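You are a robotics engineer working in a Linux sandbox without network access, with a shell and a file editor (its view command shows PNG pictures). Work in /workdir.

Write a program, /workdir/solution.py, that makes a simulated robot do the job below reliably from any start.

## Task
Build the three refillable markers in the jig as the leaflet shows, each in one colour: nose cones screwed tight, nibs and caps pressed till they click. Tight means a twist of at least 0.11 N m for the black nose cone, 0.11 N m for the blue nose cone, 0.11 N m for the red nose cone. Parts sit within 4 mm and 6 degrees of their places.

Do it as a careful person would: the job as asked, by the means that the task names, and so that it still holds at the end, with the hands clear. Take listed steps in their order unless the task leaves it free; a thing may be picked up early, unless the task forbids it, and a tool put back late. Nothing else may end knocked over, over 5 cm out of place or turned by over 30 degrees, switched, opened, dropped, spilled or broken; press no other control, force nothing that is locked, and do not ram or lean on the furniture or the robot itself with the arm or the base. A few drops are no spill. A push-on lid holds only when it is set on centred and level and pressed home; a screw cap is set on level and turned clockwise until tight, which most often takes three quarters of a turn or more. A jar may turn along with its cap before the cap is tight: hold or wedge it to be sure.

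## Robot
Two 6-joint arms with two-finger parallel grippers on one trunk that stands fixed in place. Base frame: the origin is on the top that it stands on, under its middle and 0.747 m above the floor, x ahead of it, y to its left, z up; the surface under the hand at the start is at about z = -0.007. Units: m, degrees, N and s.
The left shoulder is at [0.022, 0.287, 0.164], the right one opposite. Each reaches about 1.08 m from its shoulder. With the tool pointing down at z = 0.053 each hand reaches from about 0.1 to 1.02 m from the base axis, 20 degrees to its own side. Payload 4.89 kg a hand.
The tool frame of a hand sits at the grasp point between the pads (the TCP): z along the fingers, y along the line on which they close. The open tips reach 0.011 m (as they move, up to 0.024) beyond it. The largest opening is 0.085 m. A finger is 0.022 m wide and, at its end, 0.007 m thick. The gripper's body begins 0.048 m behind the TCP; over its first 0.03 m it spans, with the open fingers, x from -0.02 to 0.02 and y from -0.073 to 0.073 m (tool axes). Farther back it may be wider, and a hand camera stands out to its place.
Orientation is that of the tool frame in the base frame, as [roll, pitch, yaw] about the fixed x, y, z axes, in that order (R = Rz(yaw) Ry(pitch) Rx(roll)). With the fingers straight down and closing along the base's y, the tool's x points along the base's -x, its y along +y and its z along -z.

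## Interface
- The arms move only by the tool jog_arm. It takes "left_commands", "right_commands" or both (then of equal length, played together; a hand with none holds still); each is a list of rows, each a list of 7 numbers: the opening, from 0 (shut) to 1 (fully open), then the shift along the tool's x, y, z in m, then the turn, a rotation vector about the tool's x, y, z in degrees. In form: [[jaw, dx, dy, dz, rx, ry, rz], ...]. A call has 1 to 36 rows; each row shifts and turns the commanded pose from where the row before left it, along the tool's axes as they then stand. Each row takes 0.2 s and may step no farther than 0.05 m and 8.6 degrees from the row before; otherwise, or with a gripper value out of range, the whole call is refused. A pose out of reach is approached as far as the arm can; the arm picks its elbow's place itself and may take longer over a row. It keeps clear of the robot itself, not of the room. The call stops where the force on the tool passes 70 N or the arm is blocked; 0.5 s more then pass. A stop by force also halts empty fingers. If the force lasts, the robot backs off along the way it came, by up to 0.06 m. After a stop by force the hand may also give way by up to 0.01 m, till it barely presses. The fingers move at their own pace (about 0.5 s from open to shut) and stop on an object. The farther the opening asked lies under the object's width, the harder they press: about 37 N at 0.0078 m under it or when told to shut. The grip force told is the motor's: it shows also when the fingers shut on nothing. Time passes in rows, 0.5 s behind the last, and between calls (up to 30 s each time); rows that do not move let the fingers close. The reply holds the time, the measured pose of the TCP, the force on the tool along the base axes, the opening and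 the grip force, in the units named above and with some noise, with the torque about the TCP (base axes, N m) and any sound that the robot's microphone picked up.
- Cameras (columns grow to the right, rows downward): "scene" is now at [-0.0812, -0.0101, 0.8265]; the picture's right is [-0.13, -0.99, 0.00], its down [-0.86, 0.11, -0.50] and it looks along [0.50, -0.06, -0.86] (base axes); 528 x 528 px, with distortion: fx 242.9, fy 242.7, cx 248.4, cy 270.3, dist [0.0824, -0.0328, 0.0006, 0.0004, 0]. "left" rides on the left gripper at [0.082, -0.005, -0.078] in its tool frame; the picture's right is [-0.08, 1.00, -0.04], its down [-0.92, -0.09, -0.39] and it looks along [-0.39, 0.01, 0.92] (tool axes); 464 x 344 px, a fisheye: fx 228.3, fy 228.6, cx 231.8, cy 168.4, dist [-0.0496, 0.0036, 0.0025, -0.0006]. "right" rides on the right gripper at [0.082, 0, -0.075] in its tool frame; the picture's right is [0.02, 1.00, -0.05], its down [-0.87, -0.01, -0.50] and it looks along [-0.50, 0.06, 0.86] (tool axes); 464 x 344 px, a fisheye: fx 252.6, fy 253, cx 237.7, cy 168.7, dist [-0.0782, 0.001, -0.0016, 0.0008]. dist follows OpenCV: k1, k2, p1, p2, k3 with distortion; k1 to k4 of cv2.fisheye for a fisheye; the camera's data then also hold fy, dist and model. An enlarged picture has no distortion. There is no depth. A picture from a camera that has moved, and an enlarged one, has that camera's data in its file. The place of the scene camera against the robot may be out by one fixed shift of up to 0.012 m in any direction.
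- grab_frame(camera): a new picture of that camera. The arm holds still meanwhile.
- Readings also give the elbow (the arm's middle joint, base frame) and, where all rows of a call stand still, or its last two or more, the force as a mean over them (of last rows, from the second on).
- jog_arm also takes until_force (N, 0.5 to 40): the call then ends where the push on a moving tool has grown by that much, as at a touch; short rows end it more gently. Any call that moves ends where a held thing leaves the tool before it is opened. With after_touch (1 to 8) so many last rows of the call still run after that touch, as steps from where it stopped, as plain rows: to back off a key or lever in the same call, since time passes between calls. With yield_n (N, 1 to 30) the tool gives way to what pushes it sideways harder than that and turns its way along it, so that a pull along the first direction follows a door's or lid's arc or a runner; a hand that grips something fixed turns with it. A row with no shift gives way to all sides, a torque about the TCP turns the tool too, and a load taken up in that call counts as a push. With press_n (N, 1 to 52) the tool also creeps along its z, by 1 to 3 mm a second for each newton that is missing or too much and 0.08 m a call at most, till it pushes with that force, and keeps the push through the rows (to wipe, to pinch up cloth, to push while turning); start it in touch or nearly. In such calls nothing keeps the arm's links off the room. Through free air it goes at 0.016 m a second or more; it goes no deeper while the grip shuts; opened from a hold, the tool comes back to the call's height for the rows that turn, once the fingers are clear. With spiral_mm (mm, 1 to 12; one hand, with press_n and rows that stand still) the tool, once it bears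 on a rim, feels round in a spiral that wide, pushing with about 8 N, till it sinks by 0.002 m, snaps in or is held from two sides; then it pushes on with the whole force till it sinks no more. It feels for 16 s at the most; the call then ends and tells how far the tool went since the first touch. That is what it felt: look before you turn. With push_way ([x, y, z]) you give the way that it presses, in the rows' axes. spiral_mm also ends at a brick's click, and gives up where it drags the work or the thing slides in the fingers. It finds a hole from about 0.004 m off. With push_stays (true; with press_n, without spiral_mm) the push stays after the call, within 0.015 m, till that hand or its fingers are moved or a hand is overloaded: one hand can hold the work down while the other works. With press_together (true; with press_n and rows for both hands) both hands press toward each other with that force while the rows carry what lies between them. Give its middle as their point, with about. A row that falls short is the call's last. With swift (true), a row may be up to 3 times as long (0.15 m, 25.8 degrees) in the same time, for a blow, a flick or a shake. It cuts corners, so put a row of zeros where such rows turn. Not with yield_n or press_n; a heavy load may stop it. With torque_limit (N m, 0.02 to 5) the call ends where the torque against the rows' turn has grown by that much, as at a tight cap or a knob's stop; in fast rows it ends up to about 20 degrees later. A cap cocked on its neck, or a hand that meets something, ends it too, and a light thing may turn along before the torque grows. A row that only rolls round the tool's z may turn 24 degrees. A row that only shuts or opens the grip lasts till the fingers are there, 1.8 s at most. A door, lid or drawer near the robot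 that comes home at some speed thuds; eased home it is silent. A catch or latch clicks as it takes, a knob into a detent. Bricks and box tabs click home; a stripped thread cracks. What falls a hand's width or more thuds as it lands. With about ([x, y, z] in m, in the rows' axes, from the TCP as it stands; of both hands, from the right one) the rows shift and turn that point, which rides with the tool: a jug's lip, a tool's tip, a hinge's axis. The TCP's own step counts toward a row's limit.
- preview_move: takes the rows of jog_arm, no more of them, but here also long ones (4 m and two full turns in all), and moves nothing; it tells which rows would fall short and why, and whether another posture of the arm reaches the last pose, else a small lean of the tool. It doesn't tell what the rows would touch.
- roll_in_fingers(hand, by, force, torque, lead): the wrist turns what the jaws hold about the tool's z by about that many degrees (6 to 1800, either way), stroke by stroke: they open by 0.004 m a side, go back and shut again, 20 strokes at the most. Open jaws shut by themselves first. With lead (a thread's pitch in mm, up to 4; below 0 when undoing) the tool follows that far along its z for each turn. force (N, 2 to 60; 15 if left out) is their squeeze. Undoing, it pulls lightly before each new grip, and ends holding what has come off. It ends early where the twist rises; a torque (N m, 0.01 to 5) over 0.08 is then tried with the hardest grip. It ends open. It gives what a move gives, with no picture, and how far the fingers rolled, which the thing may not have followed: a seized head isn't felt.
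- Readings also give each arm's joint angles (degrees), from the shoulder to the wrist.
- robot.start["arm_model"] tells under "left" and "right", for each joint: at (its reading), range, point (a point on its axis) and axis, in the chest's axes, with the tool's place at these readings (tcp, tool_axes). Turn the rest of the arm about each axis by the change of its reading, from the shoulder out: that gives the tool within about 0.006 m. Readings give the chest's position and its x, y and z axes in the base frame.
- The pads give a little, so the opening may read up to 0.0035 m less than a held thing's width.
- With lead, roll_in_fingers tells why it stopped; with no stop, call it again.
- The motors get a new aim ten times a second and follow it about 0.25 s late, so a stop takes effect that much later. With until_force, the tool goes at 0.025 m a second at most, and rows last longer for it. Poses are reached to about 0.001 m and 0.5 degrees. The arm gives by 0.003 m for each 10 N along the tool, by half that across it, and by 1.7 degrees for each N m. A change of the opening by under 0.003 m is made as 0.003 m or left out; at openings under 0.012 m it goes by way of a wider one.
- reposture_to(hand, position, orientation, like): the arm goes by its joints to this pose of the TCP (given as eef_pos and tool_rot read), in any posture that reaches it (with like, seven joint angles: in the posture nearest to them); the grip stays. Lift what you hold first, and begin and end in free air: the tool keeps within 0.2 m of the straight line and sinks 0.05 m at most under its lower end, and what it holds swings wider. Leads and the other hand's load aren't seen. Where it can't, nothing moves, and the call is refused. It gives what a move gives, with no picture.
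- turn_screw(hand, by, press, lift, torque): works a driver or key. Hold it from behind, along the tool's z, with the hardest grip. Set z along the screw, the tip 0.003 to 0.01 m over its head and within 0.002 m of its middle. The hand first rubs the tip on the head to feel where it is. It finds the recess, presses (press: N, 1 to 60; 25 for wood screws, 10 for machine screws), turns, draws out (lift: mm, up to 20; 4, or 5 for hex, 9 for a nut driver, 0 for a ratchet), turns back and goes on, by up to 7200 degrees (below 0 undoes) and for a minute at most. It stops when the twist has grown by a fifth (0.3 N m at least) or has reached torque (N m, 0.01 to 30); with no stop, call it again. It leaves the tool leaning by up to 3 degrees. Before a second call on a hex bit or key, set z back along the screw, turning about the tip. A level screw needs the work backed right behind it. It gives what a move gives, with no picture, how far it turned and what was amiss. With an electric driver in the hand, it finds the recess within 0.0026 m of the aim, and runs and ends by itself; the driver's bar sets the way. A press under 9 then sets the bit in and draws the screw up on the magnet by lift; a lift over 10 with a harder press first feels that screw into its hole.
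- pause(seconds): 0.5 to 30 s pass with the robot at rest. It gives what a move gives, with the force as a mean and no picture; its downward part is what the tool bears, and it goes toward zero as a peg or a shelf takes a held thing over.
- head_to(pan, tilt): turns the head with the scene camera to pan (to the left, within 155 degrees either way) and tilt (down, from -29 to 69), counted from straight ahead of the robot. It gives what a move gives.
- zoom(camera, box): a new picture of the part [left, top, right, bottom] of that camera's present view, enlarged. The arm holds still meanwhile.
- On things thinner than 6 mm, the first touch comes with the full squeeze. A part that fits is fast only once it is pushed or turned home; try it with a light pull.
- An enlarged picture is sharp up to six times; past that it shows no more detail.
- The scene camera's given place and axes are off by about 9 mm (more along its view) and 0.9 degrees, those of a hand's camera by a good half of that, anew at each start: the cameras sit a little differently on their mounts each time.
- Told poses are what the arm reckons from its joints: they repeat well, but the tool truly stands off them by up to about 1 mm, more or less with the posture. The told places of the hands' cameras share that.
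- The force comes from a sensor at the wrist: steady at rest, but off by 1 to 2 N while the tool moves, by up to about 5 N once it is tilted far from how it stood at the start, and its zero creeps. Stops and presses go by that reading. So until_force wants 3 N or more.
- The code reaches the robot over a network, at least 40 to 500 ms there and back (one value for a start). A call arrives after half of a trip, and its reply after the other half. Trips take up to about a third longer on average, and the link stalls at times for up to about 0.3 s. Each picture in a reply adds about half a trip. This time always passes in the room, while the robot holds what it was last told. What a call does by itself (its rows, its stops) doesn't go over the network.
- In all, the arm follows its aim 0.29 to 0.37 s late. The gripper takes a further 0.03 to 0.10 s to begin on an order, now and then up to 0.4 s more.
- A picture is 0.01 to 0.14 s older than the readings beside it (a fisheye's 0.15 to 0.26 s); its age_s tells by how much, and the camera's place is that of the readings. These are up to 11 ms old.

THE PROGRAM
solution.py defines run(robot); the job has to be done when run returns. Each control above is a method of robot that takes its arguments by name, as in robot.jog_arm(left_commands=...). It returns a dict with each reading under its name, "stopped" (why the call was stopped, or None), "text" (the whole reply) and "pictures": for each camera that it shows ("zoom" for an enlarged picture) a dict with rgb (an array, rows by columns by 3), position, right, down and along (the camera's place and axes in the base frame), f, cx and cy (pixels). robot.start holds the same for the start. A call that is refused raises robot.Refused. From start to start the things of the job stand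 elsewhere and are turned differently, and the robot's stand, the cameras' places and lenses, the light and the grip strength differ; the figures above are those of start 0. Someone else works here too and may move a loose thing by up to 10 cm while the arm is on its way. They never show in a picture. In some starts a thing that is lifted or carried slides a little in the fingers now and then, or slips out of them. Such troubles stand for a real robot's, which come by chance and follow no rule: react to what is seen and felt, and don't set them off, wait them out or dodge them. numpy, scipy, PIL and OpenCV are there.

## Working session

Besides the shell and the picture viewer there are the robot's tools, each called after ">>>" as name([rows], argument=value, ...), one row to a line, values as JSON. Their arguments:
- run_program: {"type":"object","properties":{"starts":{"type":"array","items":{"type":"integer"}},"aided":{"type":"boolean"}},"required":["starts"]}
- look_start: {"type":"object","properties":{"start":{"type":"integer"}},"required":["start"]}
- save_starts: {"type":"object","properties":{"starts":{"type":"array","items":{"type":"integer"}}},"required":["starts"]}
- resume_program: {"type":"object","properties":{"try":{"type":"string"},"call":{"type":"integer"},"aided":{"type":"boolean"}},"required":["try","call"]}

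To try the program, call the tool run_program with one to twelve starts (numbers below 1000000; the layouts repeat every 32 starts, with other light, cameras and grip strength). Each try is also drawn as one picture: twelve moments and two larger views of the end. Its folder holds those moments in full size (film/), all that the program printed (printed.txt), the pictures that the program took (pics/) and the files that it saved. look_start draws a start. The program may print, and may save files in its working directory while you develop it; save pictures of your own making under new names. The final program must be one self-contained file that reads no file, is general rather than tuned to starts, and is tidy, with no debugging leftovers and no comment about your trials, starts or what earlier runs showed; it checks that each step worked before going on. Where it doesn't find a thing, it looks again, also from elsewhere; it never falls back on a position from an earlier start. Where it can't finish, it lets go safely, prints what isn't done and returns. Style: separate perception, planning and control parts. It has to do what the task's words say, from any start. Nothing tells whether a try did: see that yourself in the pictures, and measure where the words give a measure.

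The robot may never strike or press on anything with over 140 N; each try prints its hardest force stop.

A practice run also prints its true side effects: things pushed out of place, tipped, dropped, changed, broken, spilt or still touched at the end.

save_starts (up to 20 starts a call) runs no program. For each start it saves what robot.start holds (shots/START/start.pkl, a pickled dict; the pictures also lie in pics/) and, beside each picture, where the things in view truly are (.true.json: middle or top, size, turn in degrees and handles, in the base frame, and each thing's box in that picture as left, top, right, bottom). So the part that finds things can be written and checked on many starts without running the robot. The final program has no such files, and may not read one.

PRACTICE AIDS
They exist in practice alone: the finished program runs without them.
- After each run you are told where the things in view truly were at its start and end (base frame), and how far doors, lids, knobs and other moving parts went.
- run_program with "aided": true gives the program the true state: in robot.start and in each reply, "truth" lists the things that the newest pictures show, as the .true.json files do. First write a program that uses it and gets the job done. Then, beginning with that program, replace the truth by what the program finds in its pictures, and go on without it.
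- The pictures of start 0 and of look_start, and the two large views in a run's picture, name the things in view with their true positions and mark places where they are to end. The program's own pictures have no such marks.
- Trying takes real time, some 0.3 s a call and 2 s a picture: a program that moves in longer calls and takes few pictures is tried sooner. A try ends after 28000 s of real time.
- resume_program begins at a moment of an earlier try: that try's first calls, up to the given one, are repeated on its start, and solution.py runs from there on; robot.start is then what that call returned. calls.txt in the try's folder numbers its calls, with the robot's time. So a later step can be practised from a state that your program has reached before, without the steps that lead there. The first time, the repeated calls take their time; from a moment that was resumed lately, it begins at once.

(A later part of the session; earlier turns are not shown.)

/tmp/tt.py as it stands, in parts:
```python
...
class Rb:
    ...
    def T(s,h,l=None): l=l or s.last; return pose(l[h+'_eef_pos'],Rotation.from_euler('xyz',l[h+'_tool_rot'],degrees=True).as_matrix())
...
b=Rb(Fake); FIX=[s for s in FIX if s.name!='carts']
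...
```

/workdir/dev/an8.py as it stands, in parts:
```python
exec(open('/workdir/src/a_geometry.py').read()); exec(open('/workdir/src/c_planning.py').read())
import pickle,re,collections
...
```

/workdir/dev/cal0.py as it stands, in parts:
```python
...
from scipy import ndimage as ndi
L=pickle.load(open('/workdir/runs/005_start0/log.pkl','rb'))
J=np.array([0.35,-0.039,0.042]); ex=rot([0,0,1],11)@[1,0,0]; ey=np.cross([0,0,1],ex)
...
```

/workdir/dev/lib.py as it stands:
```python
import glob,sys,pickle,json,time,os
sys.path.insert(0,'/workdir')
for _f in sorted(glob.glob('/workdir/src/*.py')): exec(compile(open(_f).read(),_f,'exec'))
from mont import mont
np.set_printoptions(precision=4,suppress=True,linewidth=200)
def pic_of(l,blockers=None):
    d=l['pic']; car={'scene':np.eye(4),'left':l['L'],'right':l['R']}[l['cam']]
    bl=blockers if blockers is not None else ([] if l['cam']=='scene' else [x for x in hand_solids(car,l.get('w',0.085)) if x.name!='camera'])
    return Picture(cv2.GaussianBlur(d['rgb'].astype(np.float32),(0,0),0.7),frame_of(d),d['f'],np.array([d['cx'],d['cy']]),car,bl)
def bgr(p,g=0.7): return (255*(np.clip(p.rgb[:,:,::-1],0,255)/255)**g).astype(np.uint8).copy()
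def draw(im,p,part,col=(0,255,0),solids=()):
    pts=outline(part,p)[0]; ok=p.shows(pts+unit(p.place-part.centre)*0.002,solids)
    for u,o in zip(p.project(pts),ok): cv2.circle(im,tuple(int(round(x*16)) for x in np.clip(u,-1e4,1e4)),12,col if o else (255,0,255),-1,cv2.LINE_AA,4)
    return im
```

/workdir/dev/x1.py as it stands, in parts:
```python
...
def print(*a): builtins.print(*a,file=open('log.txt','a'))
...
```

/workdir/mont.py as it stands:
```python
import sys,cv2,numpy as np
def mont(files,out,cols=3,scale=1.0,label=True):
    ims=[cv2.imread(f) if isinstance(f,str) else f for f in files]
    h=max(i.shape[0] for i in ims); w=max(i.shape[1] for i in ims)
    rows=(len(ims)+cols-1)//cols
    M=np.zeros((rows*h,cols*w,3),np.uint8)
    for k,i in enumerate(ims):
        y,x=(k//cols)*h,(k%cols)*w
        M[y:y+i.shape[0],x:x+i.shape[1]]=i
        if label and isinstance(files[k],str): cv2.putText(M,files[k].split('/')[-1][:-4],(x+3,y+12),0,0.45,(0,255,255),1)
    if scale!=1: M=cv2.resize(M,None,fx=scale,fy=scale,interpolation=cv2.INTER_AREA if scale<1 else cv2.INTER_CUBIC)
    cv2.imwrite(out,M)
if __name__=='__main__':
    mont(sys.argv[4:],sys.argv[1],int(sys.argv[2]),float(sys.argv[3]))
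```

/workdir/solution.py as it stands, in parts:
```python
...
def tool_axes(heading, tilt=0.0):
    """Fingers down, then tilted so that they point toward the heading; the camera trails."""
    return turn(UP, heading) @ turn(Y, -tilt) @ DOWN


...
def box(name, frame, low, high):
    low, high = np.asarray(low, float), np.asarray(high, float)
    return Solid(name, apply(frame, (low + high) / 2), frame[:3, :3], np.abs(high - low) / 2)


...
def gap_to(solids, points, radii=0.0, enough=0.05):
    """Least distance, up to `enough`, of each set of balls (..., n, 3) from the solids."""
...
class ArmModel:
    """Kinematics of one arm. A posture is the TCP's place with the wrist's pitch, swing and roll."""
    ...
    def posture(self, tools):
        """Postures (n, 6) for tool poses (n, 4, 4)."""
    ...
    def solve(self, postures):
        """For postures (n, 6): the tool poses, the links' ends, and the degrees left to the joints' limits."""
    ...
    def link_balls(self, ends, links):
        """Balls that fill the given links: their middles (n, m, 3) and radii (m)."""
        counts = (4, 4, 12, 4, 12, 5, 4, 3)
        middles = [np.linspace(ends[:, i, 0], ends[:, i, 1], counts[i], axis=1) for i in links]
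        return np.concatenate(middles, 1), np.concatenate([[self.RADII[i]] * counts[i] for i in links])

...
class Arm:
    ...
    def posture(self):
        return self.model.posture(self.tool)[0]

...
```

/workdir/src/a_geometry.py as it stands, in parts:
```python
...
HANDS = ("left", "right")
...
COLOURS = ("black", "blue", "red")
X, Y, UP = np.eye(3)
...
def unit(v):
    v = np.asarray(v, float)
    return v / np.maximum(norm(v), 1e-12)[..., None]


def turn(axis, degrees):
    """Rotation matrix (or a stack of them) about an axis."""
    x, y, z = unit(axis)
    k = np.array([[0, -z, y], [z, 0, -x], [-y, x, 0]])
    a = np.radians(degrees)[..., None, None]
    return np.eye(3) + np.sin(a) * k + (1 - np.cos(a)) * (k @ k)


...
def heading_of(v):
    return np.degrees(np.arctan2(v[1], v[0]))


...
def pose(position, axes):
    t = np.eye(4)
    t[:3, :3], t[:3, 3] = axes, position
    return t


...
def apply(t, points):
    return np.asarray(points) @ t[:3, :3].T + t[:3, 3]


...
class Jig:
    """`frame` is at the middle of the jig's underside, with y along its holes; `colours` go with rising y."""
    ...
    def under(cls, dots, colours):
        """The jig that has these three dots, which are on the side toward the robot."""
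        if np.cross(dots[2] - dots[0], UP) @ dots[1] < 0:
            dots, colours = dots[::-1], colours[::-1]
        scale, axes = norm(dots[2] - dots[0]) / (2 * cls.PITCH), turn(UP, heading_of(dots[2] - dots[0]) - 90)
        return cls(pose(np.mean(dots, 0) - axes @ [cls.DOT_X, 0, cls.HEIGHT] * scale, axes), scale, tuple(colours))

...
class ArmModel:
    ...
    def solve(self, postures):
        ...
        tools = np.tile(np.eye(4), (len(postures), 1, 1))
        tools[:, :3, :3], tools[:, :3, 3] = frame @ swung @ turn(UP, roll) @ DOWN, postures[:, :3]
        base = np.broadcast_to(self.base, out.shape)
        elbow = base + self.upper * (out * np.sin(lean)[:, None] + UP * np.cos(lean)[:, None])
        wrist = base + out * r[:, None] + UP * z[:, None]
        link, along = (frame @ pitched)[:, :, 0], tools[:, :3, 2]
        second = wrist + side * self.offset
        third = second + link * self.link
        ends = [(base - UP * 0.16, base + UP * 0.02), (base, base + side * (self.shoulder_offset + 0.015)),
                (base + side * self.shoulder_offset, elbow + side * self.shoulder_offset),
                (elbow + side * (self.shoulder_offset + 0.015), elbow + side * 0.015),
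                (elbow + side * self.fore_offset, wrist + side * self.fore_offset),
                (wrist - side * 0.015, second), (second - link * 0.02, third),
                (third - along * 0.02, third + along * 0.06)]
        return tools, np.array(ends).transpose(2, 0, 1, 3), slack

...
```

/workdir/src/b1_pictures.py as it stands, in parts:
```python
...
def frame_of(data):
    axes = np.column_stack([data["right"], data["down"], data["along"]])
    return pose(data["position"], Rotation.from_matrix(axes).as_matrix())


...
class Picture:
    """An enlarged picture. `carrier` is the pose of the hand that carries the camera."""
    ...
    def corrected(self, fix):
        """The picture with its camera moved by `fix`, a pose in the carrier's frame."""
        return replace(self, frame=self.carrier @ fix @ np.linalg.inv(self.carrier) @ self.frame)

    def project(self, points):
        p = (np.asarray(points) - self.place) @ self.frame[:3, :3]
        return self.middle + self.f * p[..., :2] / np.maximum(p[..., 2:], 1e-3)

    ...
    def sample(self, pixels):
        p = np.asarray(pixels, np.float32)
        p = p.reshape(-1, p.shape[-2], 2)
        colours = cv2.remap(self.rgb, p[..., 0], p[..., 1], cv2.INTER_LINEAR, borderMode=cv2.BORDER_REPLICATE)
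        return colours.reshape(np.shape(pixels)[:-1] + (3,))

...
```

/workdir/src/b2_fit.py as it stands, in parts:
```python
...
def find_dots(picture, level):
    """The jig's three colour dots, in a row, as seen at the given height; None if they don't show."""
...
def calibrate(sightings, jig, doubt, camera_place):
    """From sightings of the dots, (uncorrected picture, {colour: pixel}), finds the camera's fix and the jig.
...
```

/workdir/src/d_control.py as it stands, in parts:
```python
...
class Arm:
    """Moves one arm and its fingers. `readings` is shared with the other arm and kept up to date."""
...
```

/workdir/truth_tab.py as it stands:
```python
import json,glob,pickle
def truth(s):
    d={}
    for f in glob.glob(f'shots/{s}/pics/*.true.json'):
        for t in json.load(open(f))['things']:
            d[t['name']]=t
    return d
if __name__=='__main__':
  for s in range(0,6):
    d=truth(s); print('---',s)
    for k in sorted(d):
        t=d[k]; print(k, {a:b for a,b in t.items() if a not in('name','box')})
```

>>> run_program(starts=[1,4,5,6,13,19,22,27], aided=true)

```text
start 1: the program ran to its end; ended at 198 s after 104 calls; force stops 0; side effects: none; picture: runs/028_start1/film.png
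truly, at the start (base frame, m): black barrel middle [0.261, 0.273, 0.019], turned 94.0 degrees; black ink cartridge middle [0.404, 0.345, 0.054], turned -145.0 degrees; blue barrel middle [0.257, 0.335, 0.019], turned -86.0 degrees; blue ink cartridge middle [0.412, 0.221, 0.054], turned -109.0 degrees; red barrel middle [0.265, 0.211, 0.019], turned -86.0 degrees; red ink cartridge middle [0.408, 0.283, 0.054], turned 118.0 degrees; black nose cone middle [0.498, -0.31, 0.013], turned -109.0 degrees; black felt nib middle [0.278, -0.34, -0.004], turned 167.0 degrees; black broad cap middle [0.405, -0.11, 0.013], turned 123.0 degrees; blue nose cone middle [0.287, 0.107, 0.013], turned -173.0 degrees; blue felt nib middle [0.425, 0.121, 0.004], turned -69.0 degrees; blue broad cap middle [0.438, -0.334, 0.004], turned 99.0 degrees; red nose cone middle [0.47, -0.036, 0.013], turned 2.0 degrees; red felt nib middle [0.503, -0.249, 0.004], turned 44.0 degrees; red broad cap middle [0.334, -0.266, 0.013], turned 72.0 degrees; refillable marker leaflet middle [0.616, 0.269, 0.123], turned -86.0 degrees
truly, at the end (base frame, m): black barrel middle [0.261, 0.273, 0.019], turned 94.0 degrees; black ink cartridge middle [0.404, 0.345, 0.054], turned -145.0 degrees; blue barrel middle [0.257, 0.335, 0.019], turned -86.0 degrees; blue ink cartridge middle [0.412, 0.221, 0.054], turned -109.0 degrees; red barrel middle [0.265, 0.211, 0.019], turned -86.0 degrees; red ink cartridge middle [0.408, 0.283, 0.054], turned 118.0 degrees; black nose cone middle [0.498, -0.31, 0.013], turned -109.0 degrees; black felt nib middle [0.278, -0.34, -0.004], turned 167.0 degrees; black broad cap middle [0.405, -0.11, 0.013], turned 123.0 degrees; blue nose cone middle [0.287, 0.107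, 0.013], turned -173.0 degrees; blue felt nib middle [0.425, 0.121, 0.004], turned -69.0 degrees; blue broad cap middle [0.438, -0.334, 0.004], turned 99.0 degrees; red nose cone middle [0.47, -0.036, 0.013], turned 2.0 degrees; red felt nib middle [0.503, -0.249, 0.004], turned 44.0 degrees; red broad cap middle [0.334, -0.266, 0.013], turned 72.0 degrees; duster middle [0.4, -0.501, 0.01], its own corners [[0.32, -0.552, -0.006], [0.311, -0.452, -0.006], [0.496, -0.439, -0.006], [0.421, -0.619, -0.005]], 30% lying open

start 4: the program ran to its end; ended at 171 s after 104 calls; force stops 0; side effects: none; picture: runs/028_start4/film.png
truly, at the start (base frame, m): black barrel middle [0.192, 0.204, 0.02], turned 101.0 degrees; black ink cartridge middle [0.322, 0.291, 0.054], turned -96.0 degrees; blue barrel middle [0.181, 0.264, 0.02], turned -79.0 degrees; blue ink cartridge middle [0.333, 0.232, 0.054], turned -26.0 degrees; red barrel middle [0.204, 0.145, 0.02], turned -79.0 degrees; red ink cartridge middle [0.345, 0.172, 0.054], turned -127.0 degrees; black nose cone middle [0.421, -0.341, 0.014], turned 20.0 degrees; black felt nib middle [0.428, 0.089, 0.005], turned 20.0 degrees; black broad cap middle [0.428, -0.271, 0.014], turned 93.0 degrees; blue nose cone middle [0.295, -0.306, 0.014], turned -37.0 degrees; blue felt nib middle [0.27, -0.105, 0.005], turned 7.0 degrees; blue broad cap middle [0.261, -0.036, 0.014], turned -99.0 degrees; red nose cone middle [0.235, -0.329, 0.014], turned 136.0 degrees; red felt nib middle [0.263, -0.264, 0.005], turned -166.0 degrees; red broad cap middle [0.467, -0.096, 0.014], turned 96.0 degrees; refillable marker leaflet middle [0.534, 0.266, 0.125], turned -81.0 degrees
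truly, at the end (base frame, m): black barrel middle [0.192, 0.204, 0.02], turned 101.0 degrees; black ink cartridge middle [0.322, 0.291, 0.054], turned -96.0 degrees; blue ink cartridge middle [0.333, 0.232, 0.054], turned -26.0 degrees; red barrel middle [0.204, 0.145, 0.02], turned -79.0 degrees; red ink cartridge middle [0.345, 0.172, 0.054], turned -127.0 degrees; black nose cone middle [0.421, -0.341, 0.014], turned 20.0 degrees; black felt nib middle [0.428, 0.089, 0.005], turned 20.0 degrees; black broad cap middle [0.428, -0.271, 0.014], turned 93.0 degrees; blue nose cone middle [0.295, -0.306, 0.014], turned -37.0 degrees; blue felt nib middle [0.27, -0.105, 0.005], turned 7.0 degrees; blue broad cap middle [0.261, -0.036, 0.014], turned -99.0 degrees; red nose cone middle [0.235, -0.329, 0.014], turned 136.0 degrees; red felt nib middle [0.263, -0.264, 0.005], turned -166.0 degrees; red broad cap middle [0.467, -0.096, 0.014], turned 96.0 degrees; duster middle [0.423, -0.541, 0.012], its own corners [[0.35, -0.602, -0.005], [0.329, -0.503, -0.005], [0.51, -0.467, -0.005], [0.458, -0.655, -0.004]], 30% lying open

start 5: the program ran to its end; ended at 174 s after 104 calls; force stops 0; side effects: none; picture: runs/028_start5/film.png
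truly, at the start (base frame, m): black barrel middle [0.252, 0.224, 0.019], turned 90.0 degrees; black ink cartridge middle [0.401, 0.223, 0.055], turned 76.0 degrees; blue barrel middle [0.252, 0.286, 0.019], turned -90.0 degrees; blue ink cartridge middle [0.401, 0.285, 0.055], turned 113.0 degrees; red barrel middle [0.251, 0.161, 0.019], turned -90.0 degrees; red ink cartridge middle [0.4, 0.16, 0.055], turned -121.0 degrees; black nose cone middle [0.22, -0.376, 0.013], turned 155.0 degrees; black felt nib middle [0.22, 0.105, 0.004], turned -111.0 degrees; black broad cap middle [0.438, -0.09, 0.013], turned 153.0 degrees; blue nose cone middle [0.281, -0.07, 0.013], turned -34.0 degrees; blue felt nib middle [0.437, -0.324, 0.004], turned -176.0 degrees; blue broad cap middle [0.269, -0.314, 0.013], turned -178.0 degrees; red nose cone middle [0.19, -0.215, 0.013], turned -175.0 degrees; red felt nib middle [0.408, -0.151, 0.004], turned 82.0 degrees; red broad cap middle [0.586, -0.253, 0.004], turned -3.0 degrees; refillable marker leaflet middle [0.608, 0.187, 0.123], turned -88.0 degrees
truly, at the end (base frame, m): black barrel middle [0.252, 0.224, 0.019], turned 90.0 degrees; black ink cartridge middle [0.401, 0.223, 0.055], turned 76.0 degrees; blue barrel middle [0.252, 0.286, 0.019], turned -90.0 degrees; blue ink cartridge middle [0.401, 0.285, 0.055], turned 113.0 degrees; red barrel middle [0.251, 0.161, 0.019], turned -90.0 degrees; red ink cartridge middle [0.4, 0.16, 0.055], turned -121.0 degrees; black nose cone middle [0.22, -0.376, 0.013], turned 155.0 degrees; black felt nib middle [0.22, 0.105, 0.004], turned -111.0 degrees; black broad cap middle [0.438, -0.09, 0.013], turned 153.0 degrees; blue nose cone middle [0.281, -0.07, 0.013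], turned -34.0 degrees; blue felt nib middle [0.437, -0.324, 0.004], turned -176.0 degrees; blue broad cap middle [0.269, -0.314, 0.013], turned -178.0 degrees; red nose cone middle [0.19, -0.215, 0.013], turned -175.0 degrees; red felt nib middle [0.408, -0.151, 0.004], turned 82.0 degrees; red broad cap middle [0.586, -0.253, 0.004], turned -3.0 degrees; duster middle [0.336, -0.561, 0.01], its own corners [[0.252, -0.606, -0.007], [0.251, -0.506, -0.007], [0.436, -0.506, -0.007], [0.348, -0.68, -0.006]], 30% lying open

start 6: the program ran to its end; ended at 180 s after 104 calls; force stops 0; side effects: none; picture: runs/028_start6/film.png
truly, at the start (base frame, m): black barrel middle [0.146, 0.217, 0.021], turned 104.0 degrees; black ink cartridge middle [0.312, 0.19, 0.059], turned 23.0 degrees; blue barrel middle [0.162, 0.154, 0.021], turned 104.0 degrees; blue ink cartridge middle [0.297, 0.253, 0.059], turned 73.0 degrees; red barrel middle [0.131, 0.28, 0.021], turned 103.0 degrees; red ink cartridge middle [0.282, 0.316, 0.059], turned 108.0 degrees; black nose cone middle [0.388, -0.353, 0.016], turned -166.0 degrees; black felt nib middle [0.337, 0.139, 0.006], turned 173.0 degrees; black broad cap middle [0.477, -0.206, 0.015], turned 117.0 degrees; blue nose cone middle [0.388, 0.007, 0.016], turned -176.0 degrees; blue felt nib middle [0.485, -0.268, 0.006], turned 70.0 degrees; blue broad cap middle [0.296, -0.158, 0.015], turned 174.0 degrees; red nose cone middle [0.421, -0.107, 0.016], turned -24.0 degrees; red felt nib middle [0.388, -0.163, 0.006], turned 159.0 degrees; red broad cap middle [0.244, -0.298, 0.015], turned -97.0 degrees; refillable marker leaflet middle [0.518, 0.223, 0.125], turned -75.0 degrees
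truly, at the end (base frame, m): black barrel middle [0.146, 0.217, 0.021], turned 104.0 degrees; black ink cartridge middle [0.312, 0.19, 0.059], turned 23.0 degrees; blue barrel middle [0.162, 0.154, 0.021], turned 104.0 degrees; blue ink cartridge middle [0.297, 0.253, 0.059], turned 73.0 degrees; red barrel middle [0.131, 0.28, 0.021], turned 103.0 degrees; red ink cartridge middle [0.282, 0.316, 0.059], turned 108.0 degrees; black nose cone middle [0.388, -0.353, 0.016], turned -166.0 degrees; black felt nib middle [0.337, 0.139, 0.006], turned 173.0 degrees; black broad cap middle [0.477, -0.206, 0.015], turned 117.0 degrees; blue nose cone middle [0.388, 0.007, 0.016], turned -176.0 degrees; blue felt nib middle [0.485, -0.268, 0.006], turned 70.0 degrees; blue broad cap middle [0.296, -0.158, 0.015], turned 174.0 degrees; red nose cone middle [0.421, -0.107, 0.016], turned -24.0 degrees; red felt nib middle [0.388, -0.163, 0.006], turned 159.0 degrees; red broad cap middle [0.244, -0.298, 0.015], turned -97.0 degrees; duster middle [0.423, -0.533, 0.011], its own corners [[0.352, -0.597, -0.005], [0.327, -0.5, -0.005], [0.507, -0.455, -0.005], [0.463, -0.645, -0.004]], 30% lying open

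start 13: the program ran to its end; ended at 206 s after 104 calls; force stops 0; side effects: none; picture: runs/028_start13/film.png
truly, at the start (base frame, m): black barrel middle [0.178, 0.161, 0.021], turned 101.0 degrees; black ink cartridge middle [0.296, 0.309, 0.056], turned -148.0 degrees; blue barrel middle [0.166, 0.221, 0.021], turned -79.0 degrees; blue ink cartridge middle [0.32, 0.19, 0.056], turned 45.0 degrees; red barrel middle [0.154, 0.28, 0.021], turned 101.0 degrees; red ink cartridge middle [0.308, 0.249, 0.056], turned 173.0 degrees; black nose cone middle [0.252, -0.395, 0.008], turned 150.0 degrees; black felt nib middle [0.443, -0.183, 0.007], turned -167.0 degrees; black broad cap middle [0.216, -0.334, 0.015], turned 100.0 degrees; blue nose cone middle [0.25, -0.242, 0.016], turned 21.0 degrees; blue felt nib middle [0.262, -0.285, 0.007], turned 127.0 degrees; blue broad cap middle [0.405, -0.061, 0.016], turned 86.0 degrees; red nose cone middle [0.36, -0.413, 0.008], turned 91.0 degrees; red felt nib middle [0.474, -0.341, -0.001], turned -80.0 degrees; red broad cap middle [0.412, 0.165, 0.015], turned 89.0 degrees; duster middle [0.404, -0.524, 0.013], its own corners [[0.331, -0.586, -0.003], [0.31, -0.487, -0.003], [0.491, -0.45, -0.003], [0.44, -0.638, -0.002]], 30% lying open
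truly, at the end (base frame, m): black barrel middle [0.178, 0.161, 0.021], turned 101.0 degrees; black ink cartridge middle [0.296, 0.309, 0.056], turned -148.0 degrees; blue barrel middle [0.166, 0.221, 0.021], turned -79.0 degrees; blue ink cartridge middle [0.32, 0.19, 0.056], turned 45.0 degrees; red barrel middle [0.154, 0.28, 0.021], turned 101.0 degrees; red ink cartridge middle [0.308, 0.249, 0.056], turned 173.0 degrees; black nose cone middle [0.252, -0.395, 0.008], turned 150.0 degrees; black felt nib middle [0.443, -0.183, 0.007], turned -167.0 degrees; black broad cap middle [0.216, -0.334, 0.015], turned 100.0 degrees; blue nose cone middle [0.25, -0.242, 0.016], turned 21.0 degrees; blue felt nib middle [0.262, -0.285, 0.007], turned 127.0 degrees; blue broad cap middle [0.405, -0.061, 0.016], turned 86.0 degrees; red nose cone middle [0.36, -0.413, 0.008], turned 91.0 degrees; red felt nib middle [0.474, -0.341, -0.001], turned -80.0 degrees; red broad cap middle [0.412, 0.165, 0.015], turned 89.0 degrees; duster middle [0.404, -0.524, 0.013], its own corners [[0.331, -0.586, -0.003], [0.31, -0.487, -0.003], [0.491, -0.45, -0.003], [0.44, -0.638, -0.002]], 30% lying open

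start 19: the program ran to its end; ended at 196 s after 106 calls; force stops 0; side effects: none; picture: runs/028_start19/film.png
truly, at the start (base frame, m): black barrel middle [0.148, 0.219, 0.02], turned 101.0 degrees; black ink cartridge middle [0.309, 0.186, 0.057], turned 36.0 degrees; blue barrel middle [0.166, 0.159, 0.02], turned 101.0 degrees; blue ink cartridge middle [0.284, 0.311, 0.057], turned 49.0 degrees; red barrel middle [0.135, 0.282, 0.02], turned 101.0 degrees; red ink cartridge middle [0.297, 0.249, 0.057], turned 60.0 degrees; black nose cone middle [0.221, -0.461, 0.006], turned 82.0 degrees; black felt nib middle [0.445, -0.1, 0.005], turned 97.0 degrees; black broad cap middle [0.424, -0.201, 0.014], turned -163.0 degrees; blue nose cone middle [0.081, 0.044, 0.006], turned -139.0 degrees; blue felt nib middle [0.44, -0.066, 0.005], turned -130.0 degrees; blue broad cap middle [0.238, -0.169, 0.014], turned 113.0 degrees; red nose cone middle [0.253, -0.255, 0.015], turned -113.0 degrees; red felt nib middle [0.332, -0.141, 0.005], turned 155.0 degrees; red broad cap middle [0.443, -0.355, 0.014], turned -170.0 degrees; refillable marker leaflet middle [0.514, 0.244, 0.124], turned -79.0 degrees
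truly, at the end (base frame, m): black barrel middle [0.148, 0.219, 0.02], turned 101.0 degrees; black ink cartridge middle [0.309, 0.186, 0.057], turned 36.0 degrees; blue barrel middle [0.166, 0.159, 0.02], turned 101.0 degrees; blue ink cartridge middle [0.284, 0.311, 0.057], turned 49.0 degrees; red barrel middle [0.135, 0.282, 0.02], turned 101.0 degrees; red ink cartridge middle [0.297, 0.249, 0.057], turned 60.0 degrees; black nose cone middle [0.221, -0.461, 0.006], turned 82.0 degrees; black felt nib middle [0.445, -0.1, 0.005], turned 97.0 degrees; black broad cap middle [0.424, -0.201, 0.014], turned -163.0 degrees; blue nose cone middle [0.081, 0.044, 0.006], turned -139.0 degrees; blue felt nib middle [0.44, -0.066, 0.005], turned -130.0 degrees; blue broad cap middle [0.238, -0.169, 0.014], turned 113.0 degrees; red nose cone middle [0.253, -0.255, 0.015], turned -113.0 degrees; red felt nib middle [0.332, -0.141, 0.005], turned 155.0 degrees; red broad cap middle [0.443, -0.355, 0.014], turned -170.0 degrees; duster middle [0.388, -0.537, 0.011], its own corners [[0.315, -0.598, -0.006], [0.294, -0.5, -0.006], [0.475, -0.463, -0.006], [0.424, -0.651, -0.005]], 30% lying open

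start 22: the program ran to its end; ended at 172 s after 104 calls; force stops 0; side effects: none; picture: runs/028_start22/film.png
truly, at the start (base frame, m): black barrel middle [0.201, 0.218, 0.026], turned 97.0 degrees; black ink cartridge middle [0.349, 0.237, 0.062], turned -58.0 degrees; blue barrel middle [0.209, 0.156, 0.026], turned -81.0 degrees; blue ink cartridge middle [0.358, 0.175, 0.062], turned -80.0 degrees; red barrel middle [0.193, 0.28, 0.026], turned 97.0 degrees; red ink cartridge middle [0.341, 0.3, 0.062], turned -101.0 degrees; black nose cone middle [0.286, -0.152, 0.02], turned -166.0 degrees; black felt nib middle [0.25, 0.022, 0.011], turned 142.0 degrees; black broad cap middle [0.212, -0.25, 0.02], turned -89.0 degrees; blue nose cone middle [0.253, -0.377, 0.02], turned 39.0 degrees; blue felt nib middle [0.249, -0.278, 0.011], turned 100.0 degrees; blue broad cap middle [0.449, -0.127, 0.02], turned -130.0 degrees; red nose cone middle [0.555, -0.287, 0.012], turned -5.0 degrees; red felt nib middle [0.471, -0.387, 0.002], turned 95.0 degrees; red broad cap middle [0.404, -0.166, 0.02], turned -93.0 degrees; refillable marker leaflet middle [0.566, 0.219, 0.13], turned -83.0 degrees
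truly, at the end (base frame, m): black barrel middle [0.201, 0.218, 0.026], turned 97.0 degrees; black ink cartridge middle [0.349, 0.237, 0.062], turned -58.0 degrees; blue barrel middle [0.209, 0.156, 0.026], turned -81.0 degrees; blue ink cartridge middle [0.358, 0.175, 0.062], turned -80.0 degrees; red barrel middle [0.193, 0.28, 0.026], turned 97.0 degrees; red ink cartridge middle [0.341, 0.3, 0.062], turned -101.0 degrees; black nose cone middle [0.286, -0.152, 0.02], turned -166.0 degrees; black felt nib middle [0.25, 0.022, 0.011], turned 142.0 degrees; black broad cap middle [0.212, -0.25, 0.02], turned -89.0 degrees; blue nose cone middle [0.253, -0.377, 0.02], turned 39.0 degrees; blue felt nib middle [0.249, -0.278, 0.011], turned 100.0 degrees; blue broad cap middle [0.449, -0.127, 0.02], turned -130.0 degrees; red nose cone middle [0.555, -0.287, 0.012], turned -5.0 degrees; red felt nib middle [0.471, -0.387, 0.002], turned 95.0 degrees; red broad cap middle [0.404, -0.166, 0.02], turned -93.0 degrees; duster middle [0.391, -0.549, 0.017], its own corners [[0.314, -0.606, 0.0], [0.299, -0.506, 0.0], [0.483, -0.481, 0.0], [0.419, -0.665, 0.001]], 30% lying open

start 27: the program ran to its end; ended at 207 s after 105 calls; force stops 0; side effects: none; picture: runs/028_start27/film.png
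truly, at the start (base frame, m): black barrel middle [0.222, 0.199, 0.019], turned -90.0 degrees; black ink cartridge middle [0.373, 0.323, 0.055], turned -161.0 degrees; blue barrel middle [0.223, 0.324, 0.019], turned 90.0 degrees; blue ink cartridge middle [0.372, 0.26, 0.055], turned 138.0 degrees; red barrel middle [0.223, 0.262, 0.019], turned -90.0 degrees; red ink cartridge middle [0.372, 0.198, 0.055], turned -138.0 degrees; black nose cone middle [0.245, -0.024, 0.014], turned -80.0 degrees; black felt nib middle [0.356, 0.161, 0.004], turned -37.0 degrees; black broad cap middle [0.264, -0.446, 0.005], turned -75.0 degrees; blue nose cone middle [0.24, 0.038, 0.014], turned 51.0 degrees; blue felt nib middle [0.134, -0.169, -0.005], turned 142.0 degrees; blue broad cap middle [0.255, -0.118, 0.013], turned 73.0 degrees; red nose cone middle [0.383, -0.243, 0.014], turned -127.0 degrees; red felt nib middle [0.249, -0.299, 0.004], turned -42.0 degrees; red broad cap middle [0.451, -0.057, 0.013], turned 55.0 degrees; refillable marker leaflet middle [0.573, 0.225, 0.123], turned -90.0 degrees
truly, at the end (base frame, m): black barrel middle [0.222, 0.199, 0.019], turned -90.0 degrees; black ink cartridge middle [0.373, 0.323, 0.055], turned -161.0 degrees; blue barrel middle [0.223, 0.324, 0.019], turned 90.0 degrees; blue ink cartridge middle [0.372, 0.26, 0.055], turned 138.0 degrees; red barrel middle [0.223, 0.262, 0.019], turned -90.0 degrees; red ink cartridge middle [0.372, 0.198, 0.055], turned -138.0 degrees; black nose cone middle [0.245, -0.024, 0.014], turned -80.0 degrees; black felt nib middle [0.356, 0.161, 0.004], turned -37.0 degrees; black broad cap middle [0.264, -0.446, 0.005], turned -75.0 degrees; blue nose cone middle [0.24, 0.038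, 0.014], turned 51.0 degrees; blue felt nib middle [0.134, -0.169, -0.005], turned 142.0 degrees; blue broad cap middle [0.255, -0.118, 0.013], turned 73.0 degrees; red nose cone middle [0.383, -0.243, 0.014], turned -127.0 degrees; red felt nib middle [0.249, -0.299, 0.004], turned -42.0 degrees; red broad cap middle [0.451, -0.057, 0.013], turned 55.0 degrees; duster middle [0.305, -0.524, 0.01], its own corners [[0.221, -0.569, -0.006], [0.22, -0.468, -0.006], [0.405, -0.469, -0.006], [0.317, -0.643, -0.005]], 30% lying open
```

```bash
cd /workdir; for d in runs/028_*; do echo $d $(tail -1 $d/log.txt) $(grep -c NO $d/log.txt); done; grep -h 'NO\|\[.[A-Za-z]' runs/028_*/log.txt | grep -v dict_keys | cut -c1-250 | head -20
```

```text
runs/028_start1 done 139.10341215133667 1799077527.5844254 2
runs/028_start13 done 146.26507306098938 1799077510.3276374 0
runs/028_start19 done 142.5524184703827 1799077524.083507 2
runs/028_start22 done 125.10925650596619 1799077512.6452782 1
runs/028_start27 done 143.47155284881592 1799077523.4610581 2
runs/028_start4 done 125.30038475990295 1799077525.4635143 1
runs/028_start5 done 124.58688855171204 1799077506.170411 2
runs/028_start6 done 130.7538981437683 1799077509.3726816 2
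NO DOTS
NO DOTS
NO DOTS
NO DOTS
NO DOTS
NO DOTS
NO DOTS
NO DOTS
NO DOTS
NO DOTS
NO DOTS
NO DOTS
```

```bash
cd /workdir && cat >> dev/lib.py <<'E'
KN={'barrel':'barrel','cartridge':'ink cartridge','cone':'nose cone','nib':'felt nib','cap':'broad cap'}
def load(d,sub=None):
    D=pickle.load(open(d+'/log.pkl','rb')); L=D['log']; o=dict(name=d,log=L,start=D['start'],truth={},jigs={},fix={},sg={})
    for l in L: o['truth'].update(l['truth'])
    dots=find_dots(pic_of(L[0]),0.04); j0=Jig.under([x.foot for x in dots],[x.colour for x in dots]); o['j0']=j0
    for h in HANDS:
        S=[]
        for l in L:
            if l['tag']=='jig' and l['cam']==h:
                p=pic_of(l); x=find_dots(p,0.04); S.append((p,{y.colour:p.project(y.foot) for y in x}) if x else None)
        o['sg'][h]=S; o['fix'][h],o['jigs'][h]=calibrate([s for s in S if s],j0,0.02,np.array([0.08,0,-0.077]))
    o['jig']=o['jigs']['right']; p=pic_of(L[0])
    o['fix']['scene']=calibrate([(p,{y.colour:p.project(y.foot) for y in dots})],o['jig'],1e-5,p.place)[0]
    for l in L: l['p']=pic_of(l).corrected(o['fix'][l['cam']])
    return o
RUNS=sorted(glob.glob('/workdir/runs/02[78]_*'),key=lambda x:int(x.split('start')[1]))
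def ortho(p,F,xr,yr,res,grid=0.01,g=0.7):
    xs=np.arange(xr[0],xr[1],res); ys=np.arange(yr[0],yr[1],res)
    P=F[:3,3]+xs[None,:,None]*F[:3,0]+ys[:,None,None]*F[:3,1]; u=p.project(P)
    im=(255*(p.sample(u)[:,:,::-1]/255)**g).astype(np.uint8).copy(); im[(u<0).any(-1)|(u>p.rgb.shape[0]).any(-1)]=0
    if grid:
        ov=im.copy()
        for ax,r in enumerate((xr,yr)):
            for k in np.arange(np.ceil(r[0]/grid),r[1]/grid):
                c=int(round((k*grid-r[0])/res)); a,b=((c,0),(c,9999)) if ax==0 else ((0,c),(9999,c))
                cv2.line(ov,a,b,(0,255,255) if k%5==0 else (0,160,0),1)
                if k%5==0:
                    for q in (im,ov): cv2.putText(q,'%d'%round(k*grid*1000),(c+2,10) if ax==0 else (2,c-2),0,0.4,(0,255,255))
        im=cv2.addWeighted(im,0.75,ov,0.25,0)
    return im
E
cat > /tmp/t.py <<'E'
import sys; sys.path.insert(0,'/workdir/dev')
from lib import *
subs=[(0,1,2,4),(0,1,4,5),(0,1,2,4,5),(0,1,3,5,6),(0,1,2,3,4,5)]
E={s:[] for s in subs}
for d in RUNS:
    o=load(d); a,b=o['jigs']['left'],o['jigs']['right']; Fi=np.linalg.inv(b.frame); T=o['truth']
    lf=T['refillable marker leaflet']
    print(d[-7:],'L-R',((a.frame[:3,3]-b.frame[:3,3])*1000).round(1),'s %.4f %.4f'%(a.scale,b.scale),'hd %.1f'%heading_of(b.frame[:3,0]),
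      'cart',(apply(Fi,np.mean([T[c+' ink cartridge']['centre'] for c in COLOURS],0))/b.scale*1000).round(1),'leaf',(apply(Fi,lf['centre'])*1000).round(),lf['size'],lf['yaw']+90,[''.join('x' if s else '-' for s in o['sg'][h]) for h in HANDS])
    for h in HANDS:
        for s in subs:
            f,j=calibrate([o['sg'][h][i] for i in s if o['sg'][h][i]],o['j0'],0.02,np.array([0.08,0,-0.077]))
            E[s].append(np.r_[apply(f,[0,0,0.02])-apply(o['fix'][h],[0,0,0.02]),j.frame[:3,3]-o['jigs'][h].frame[:3,3],j.scale-o['jigs'][h].scale]*1000)
for s in subs: print(s,np.abs(E[s]).max(0).round(2))
E
python3 /tmp/t.py; python3 mont.py v/a.png 4 0.9 runs/027_start2/pics/0{47,77}_zoom.png runs/028_start13/pics/0{47,77,46,76}_zoom.png 2>/dev/null || ls runs/028_start13/pics | sed -n 30,60p | tr '\n' ' '
```

```text
_start1 L-R [ 0.  -0.1 -0.2] s 0.9518 0.9508 hd 3.9 cart [ 49.2 254.7  57.4] leaf [253. 214. 124.] [0.42, 0.193, 0.265] 4.0 ['xxxxxxx-', 'xxxxxxx-']
_start2 L-R [-0.2 -0.2  0.7] s 0.9752 0.9751 hd 3.3 cart [ 48.7 255.   58.7] leaf [259. 186. 124.] [0.42, 0.193, 0.265] 4.0 ['xxxxxxxx', 'xxxxxxx-']
_start4 L-R [-1.  -0.8 -0.5] s 0.9286 0.9283 hd 11.0 cart [ 48.1 254.5  57.1] leaf [248. 232. 124.] [0.42, 0.193, 0.265] 9.0 ['xxxxxxxx', 'xxx-xxx-']
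_start5 L-R [-0.9 -0.  -0.5] s 0.9627 0.9627 hd -0.3 cart [ 48.1 254.4  57.9] leaf [254. 210. 124.] [0.42, 0.193, 0.265] 2.0 ['xxxxxxx-', 'xxxxxxx-']
_start6 L-R [-0.1  0.2  0.3] s 0.9986 0.9989 hd 13.7 cart [ 49.  254.7  58.4] leaf [257. 173. 124.] [0.42, 0.193, 0.265] 15.0 ['xxxxxxxx', 'xx-xxxx-']
start11 L-R [ 0.2  0.  -0.6] s 0.9444 0.9436 hd -3.5 cart [ 50.8 254.   57.8] leaf [255. 182. 124.] [0.42, 0.193, 0.265] -3.0 ['xxxxxxxx', 'xxx-xxx-']
start13 L-R [-0.3  0.1 -0.3] s 0.9349 0.9351 hd 11.5 cart [ 49.  254.8  57.3] leaf [260. 199. 124.] [0.42, 0.193, 0.265] 11.0 ['xxxxxxxx', 'xxxxxxxx']
start19 L-R [ 0.5  0.  -0.1] s 0.9803 0.9804 hd 11.2 cart [ 49.1 254.8  58.2] leaf [260. 203. 124.] [0.42, 0.193, 0.265] 11.0 ['x-xxxxxx', 'xxxxxxx-']
start22 L-R [ 0.1 -0.1 -0.2] s 0.9654 0.9663 hd 7.3 cart [ 48.3 255.   58.1] leaf [259. 201. 124.] [0.42, 0.193, 0.265] 7.0 ['xxxxxxxx', 'xxxxxxx-']
start27 L-R [ 0.6 -0.3 -0.6] s 0.9642 0.9634 hd -0.6 cart [ 48.9 255.2  57. ] leaf [248. 212. 123.] [0.42, 0.193, 0.265] 0.0 ['xxxxxxx-', 'xxxxxxx-']
(0, 1, 2, 4) [0.52 0.35 1.22 0.25 0.36 1.24 1.65]
(0, 1, 4, 5) [0.32 0.24 0.55 0.15 0.17 0.5  1.26]
(0, 1, 2, 4, 5) [0.14 0.16 0.27 0.08 0.13 0.37 1.46]
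(0, 1, 3, 5, 6) [0.15 0.15 0.57 0.12 0.23 0.8  1.16]
(0, 1, 2, 3, 4, 5) [0.15 0.12 0.19 0.09 0.13 0.05 0.98]
030_zoom.png 036_zoom.json 036_zoom.png 038_zoom.json 038_zoom.png 041_zoom.json 041_zoom.png 043_zoom.json 043_zoom.png 046_zoom.json 046_zoom.png 049_zoom.json 049_zoom.png 050_zoom.json 050_zoom.png 054_zoom.json 054_zoom.png 057_zoom.json 057_zoom.png 059_zoom.json 059_zoom.png 062_zoom.json 062_zoom.png 064_zoom.json 064_zoom.png 067_zoom.json 067_zoom.png 069_zoom.json 069_zoom.png 072_zoom.json 072_zoom.png 
```

```bash
cd /workdir && cat > /tmp/t.py <<'E'
import sys; sys.path.insert(0,'/workdir/dev')
from lib import *
ims=[]
for d in (RUNS[1],RUNS[6]):
    o=load(d); lf=o['truth']['refillable marker leaflet']; R=turn(UP,lf['yaw']+90); c=np.array(lf['centre']); c[2]=lf['foot_top_z'][0]; print(lf)
    for l in o['log']:
        if l['tag']=='leaflet':
            sg=1 if l['cam']=='left' else -1
            ims.append(ortho(l['p'],pose(c+R[:,1]*0.21*sg,np.column_stack([R[:,0],-UP,R[:,1]])),(-0.16,0.16),(-0.3,0.03),0.0007,g=0.5))
mont(ims,'v/a.png',4,1)
E
python3 /tmp/t.py
```

```text
{'name': 'refillable marker leaflet', 'centre': [0.635, 0.252, 0.129], 'size': [0.42, 0.193, 0.265], 'yaw': -86.0, 'tilt': 0, 'foot_top_z': [-0.004, 0.262]}
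{'name': 'refillable marker leaflet', 'centre': [0.526, 0.254, 0.126], 'size': [0.42, 0.193, 0.265], 'yaw': -79.0, 'tilt': 0, 'foot_top_z': [-0.006, 0.259]}
```

View /workdir/v/a.png

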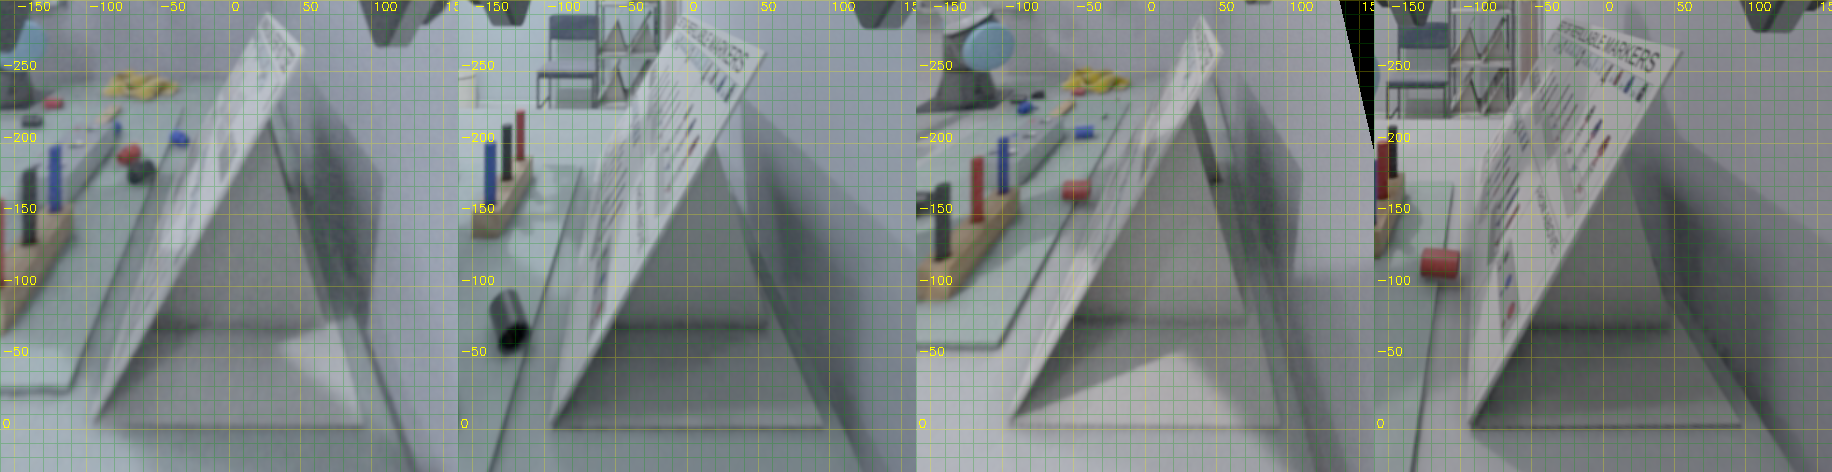

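```bash
cd /workdir && cut -c1-330 runs/018_start0/printed.txt | head -14; grep -n "go(\|extra\|FIX" runs/018_start0/solution.py | tail -8 | cut -c1-260; tail -22 runs/018_start0/calls.txt | cut -c1-200 | head -12
```

```text
unload t 495.5 [0.3711, -0.1119, 0.1447] roll 160.0 F [1.3, 0.4, -0.1] M [0.05, -0.21, -0.01] w 0.0201 36.7 [(-159.0, 0, [0.095, 0.133]), (39.0, 0, [0.009, 0.105])] []
[ 0.0132 -0.0165]
at t 520.1 [0.3853, -0.11, 0.069] roll -155.0 F [1.4, 1.5, 0.3] M [-0.05, 0.14, 0.14] w 0.0452 0.1 [(-168.0, 0, [0.095, 0.133]), (30.0, 0, [0.009, 0.105])] ['the left forearm leant on something, up to 58 N', 'hardest press of base, trunk or arm so far: 50 N']
hold t 521.8 [0.3854, -0.1101, 0.0691] roll -155.0 F [1.8, 0.43, 0.48] M [-0.07, 0.19, 0.09] w 0.0245 36.8 [(-168.0, 0, [0.095, 0.133]), (30.0, 0, [0.009, 0.105])] ['hardest press of base, trunk or arm so far: 50 N']
grip t 526.4 [0.3712, -0.112, 0.1469] roll -13.2 F [-0.01, -0.03, 0.35] M [0.0, -0.03, 0.0] w 0.0201 36.4 [(-168.0, 0, [0.095, 0.133]), (30.0, 0, [0.009, 0.105])] ['hardest press of base, trunk or arm so far: 50 N']
0 t 529.7 [0.3712, -0.1119, 0.1469] roll -10.5 F [-0.05, -0.45, 0.36] M [0.06, -0.07, 0.19] w 0.0201 36.7 [(-168.0, 0, [0.095, 0.133]), (30.0, 0, [0.009, 0.105])] ['hardest press of base, trunk or arm so far: 50 N']
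     left M [-0.11, 0.18, -0.05] [1.8, 0.2, 0.5]
1 t 531.5 [0.3712, -0.1119, 0.1469] roll -7.4 F [0.1, -0.61, 0.06] M [0.07, -0.02, 0.16] w 0.0197 36.7 [(-168.0, 0, [0.095, 0.133]), (30.0, 0, [0.009, 0.105])] ['hardest press of base, trunk or arm so far: 50 N']
     left M [-0.12, 0.21, -0.02] [2.0, 0.3, 0.5]
2 t 533.3 [0.3712, -0.1119, 0.1469] roll -4.4 F [0.21, -0.73, 0.2] M [0.08, 0.01, 0.12] w 0.0197 37.5 [(-168.0, 0, [0.095, 0.133]), (30.0, 0, [0.009, 0.105])] ['hardest press of base, trunk or arm so far: 50 N']
     left M [-0.13, 0.21, 0.01] [1.8, 0.3, 0.3]
3 t 535.1 [0.3712, -0.1119, 0.1469] roll -1.6 F [0.24, -0.41, 0.29] M [0.03, 0.01, 0.19] w 0.0197 36.6 [(-168.0, 0, [0.095, 0.133]), (30.0, 0, [0.009, 0.105])] ['hardest press of base, trunk or arm so far: 50 N']
     left M [-0.13, 0.19, -0.06] [1.8, 0.2, 0.5]
4 t 537.0 [0.3713, -0.1119, 0.1469] roll 1.3 F [0.09, -0.43, 0.18] M [0.07, -0.05, 0.29] w 0.019 36.3 [(-168.0, 0, [0.095, 0.133]), (30.0, 0, [0.009, 0.105])] ['hardest press of base, trunk or arm so far: 50 N']
529:        return Space(s.arm[h],FIX+oth+extra+getattr(s,'extra',[]),max(s.w[h],s.last[h+'_gripper_width']))
530:    def go(s,h,B,w=None):
547:        l=s.last; extra=[x for x in l['text'].split('\n') if not x.startswith(('left_','right_','time_s','chest','head')) and 'joints allow' not in x]
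548:        print(tag,'real %.0f'%(time.time()-T0),'t',l['time_s'],l[h+'_eef_pos'],l[h+'_tool_rot'],'F',l[h+'_ft_force'],'M',l[h+'_ft_torque'],'w',l[h+'_gripper_width'],l[h+'_finger_force'],[x[:110] for x in extra])
580:    extra=[x[:150] for x in l['text'].split('\n') if not x.startswith(('left_','right_','time_s','chest','head')) and 'joints allow' not in x]
581:    print(tag,'t',l['time_s'],l[h+'_eef_pos'],'roll',l[h+'_joint angles'][6],'F',l.get(h+'_mean force',l[h+'_ft_force']),'M',l[h+'_ft_torque'],'w',l[h+'_gripper_width'],l[h+'_finger_force'],[(t[n].get('yaw'),t[n].get('tilt'),t[n].get('foot_top_z')) for n i
586:    b.go(h,pose(H+UP*0.2268,tool_axes(40)))
596:    b.go('left',shifted(G,-R[:,2]*0.035),0.045); b.by('left',R[:,2]*0.035,step=0.005,until_force=5); brief(b,'left','at',*N)
239 538.8 s jog_arm
240 540.6 s jog_arm
241 542.4 s jog_arm
242 544.2 s jog_arm
243 546.0 s jog_arm
244 547.8 s jog_arm
245 549.6 s jog_arm
246 551.5 s jog_arm
247 553.3 s jog_arm
248 555.1 s jog_arm
249 556.9 s jog_arm
250 558.7 s jog_arm
```

```bash
cd /workdir && sed -n 588,597p runs/018_start0/solution.py | cut -c1-250; cat > /tmp/t.py <<'E'
import sys; sys.path.insert(0,'/workdir/dev')
from lib import *
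from truth_tab import truth
lf=truth(0)['refillable marker leaflet']; print(lf)
s0=pickle.load(open('shots/0/start.pkl','rb')); A=ArmModel(s0['arm_model']['left'],np.array(s0['chest position']))
F=pose([*lf['centre'][:2],lf['foot_top_z'][0]],turn(UP,lf['yaw']+90))@pose([-0.0965,0,0.004],turn(Y,30))
L=box('l',F,(0,-0.21,0),(0.003,0.21,0.3))
for hd,ti in ((-175,55),):
  R=tool_axes(hd,ti)
  for back in (0,0.035):
    q=A.posture(pose(np.array([0.3853,-0.11,0.069])-R[:,2]*back,R)); t,e,s=A.solve(q); print(q,e[0,4])
    print([round(float(gap_to([L],*A.link_balls(e,(i,)),enough=0.3)[0]),4) for i in range(8)])
print(A.shoulder_offset,A.fore_offset,A.offset,A.link,A.hand,A.upper,A.fore)
E
python3 /tmp/t.py; ls runs/018_start0/film
```

```text
    sp=b.space
    def space(hh):
        s=sp(hh); s.solids=[x for x in s.solids]
        for x in s.solids:
            if x.name in('hand','finger','camera'): x.skin-=0.015
        return s
    b.space=space
    print(b.space('left').gap_at([G,shifted(G,-direction(-175)*0.04)]))
    b.go('left',shifted(G,-R[:,2]*0.035),0.045); b.by('left',R[:,2]*0.035,step=0.005,until_force=5); brief(b,'left','at',*N)
    b.grip('left',0); brief(b,'left','hold',*N); b.by(h,-UP*0.08,still=2); b.grip(h,0); brief(b,h,'grip',*N)
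{'name': 'refillable marker leaflet', 'centre': [0.552, 0.256, 0.126], 'size': [0.42, 0.193, 0.265], 'yaw': -80.0, 'tilt': 0, 'foot_top_z': [-0.007, 0.258], 'box': [161, 48, 462, 288]}
[[   0.3853   -0.11      0.069    48.0237  -30.9529 -155.169 ]] [[0.3084 0.2446 0.4607]
 [0.5981 0.05   0.2822]]
[0.2936, 0.3, 0.3, 0.2814, 0.0067, 0.0099, 0.0982, 0.0997]
[[   0.4139   -0.1075    0.0891   48.5679  -29.9134 -156.2432]] [[0.3185 0.2469 0.4534]
 [0.6238 0.0524 0.3029]]
[0.2936, 0.3, 0.3, 0.2691, 0.0056, 0.0065, 0.0936, 0.0989]
-0.13799673999999998 -0.0070231199999999825 -0.13398517999999995 0.09997935999999998 0.24203842999999997 0.42503546033476847 0.39201104534306097
00_491s.png
01_491s.png
02_518s.png
03_518s.png
04_518s.png
05_546s.png
06_546s.png
07_575s.png
08_575s.png
09_575s.png
10_576s.png
11_576s.png
```

```bash
cd /workdir && python3 - <<'E'
s=open('src/a_geometry.py').read()
a=s.index("        ends = [(base - UP * 0.16"); b=s.index("        return tools, np.array(ends)")
s=s[:a]+'''        inward = side * np.sign(self.offset)
        upper, fore = side * self.shoulder_offset, side * self.fore_offset
        ends = [(base - UP * 0.16, base + UP * 0.02), (base, base + upper + inward * 0.02),
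                (base + upper, elbow + upper), (elbow + upper + inward * 0.02, elbow + inward * 0.015),
                (elbow + fore, wrist + fore), (wrist - inward * 0.025, second), (second - link * 0.025, third),
                (third - along * 0.025, third + along * 0.06)]
'''+s[b:]
open('src/a_geometry.py','w').write(s)
E
cat > /tmp/t.py <<'E'
import sys; sys.path.insert(0,'/workdir/dev')
from lib import *
ims=[]
for d in (RUNS[0],RUNS[4]):
    o=load(d); s=o['start']; q=s['pictures']['scene']; K=np.array([[q['f'],0,q['cx']],[0,q['fy'],q['cy']],[0,0,1]]); K2=np.array([[420,0,450],[0,420,450],[0,0,1.]])
    m=cv2.initUndistortRectifyMap(K,q['dist'],None,K2,(900,900),cv2.CV_32FC1); p=Picture(cv2.remap(q['rgb'],*m,cv2.INTER_CUBIC).astype(np.float32),frame_of(q),420,np.array([450,450]),np.eye(4),[]).corrected(o['fix']['scene'])
    im=bgr(p)
    for h in HANDS:
        a=Arm(None,h,dict(s)); e=a.model.solve(a.posture)[1]
        for i in range(8):
            M=np.zeros((900,900),np.uint8); dirs=unit(np.random.randn(600,3)); P=np.vstack([e[0,i,0]+dirs*a.model.RADII[i],e[0,i,1]+dirs*a.model.RADII[i]])
            cv2.polylines(im,[cv2.convexHull(p.project(P).astype(np.int32))],True,(0,255,0),1)
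    ims.append(im)
mont(ims,'v/a.png',2,1)
E
python3 /tmp/t.py
```

```text
(no output)
```

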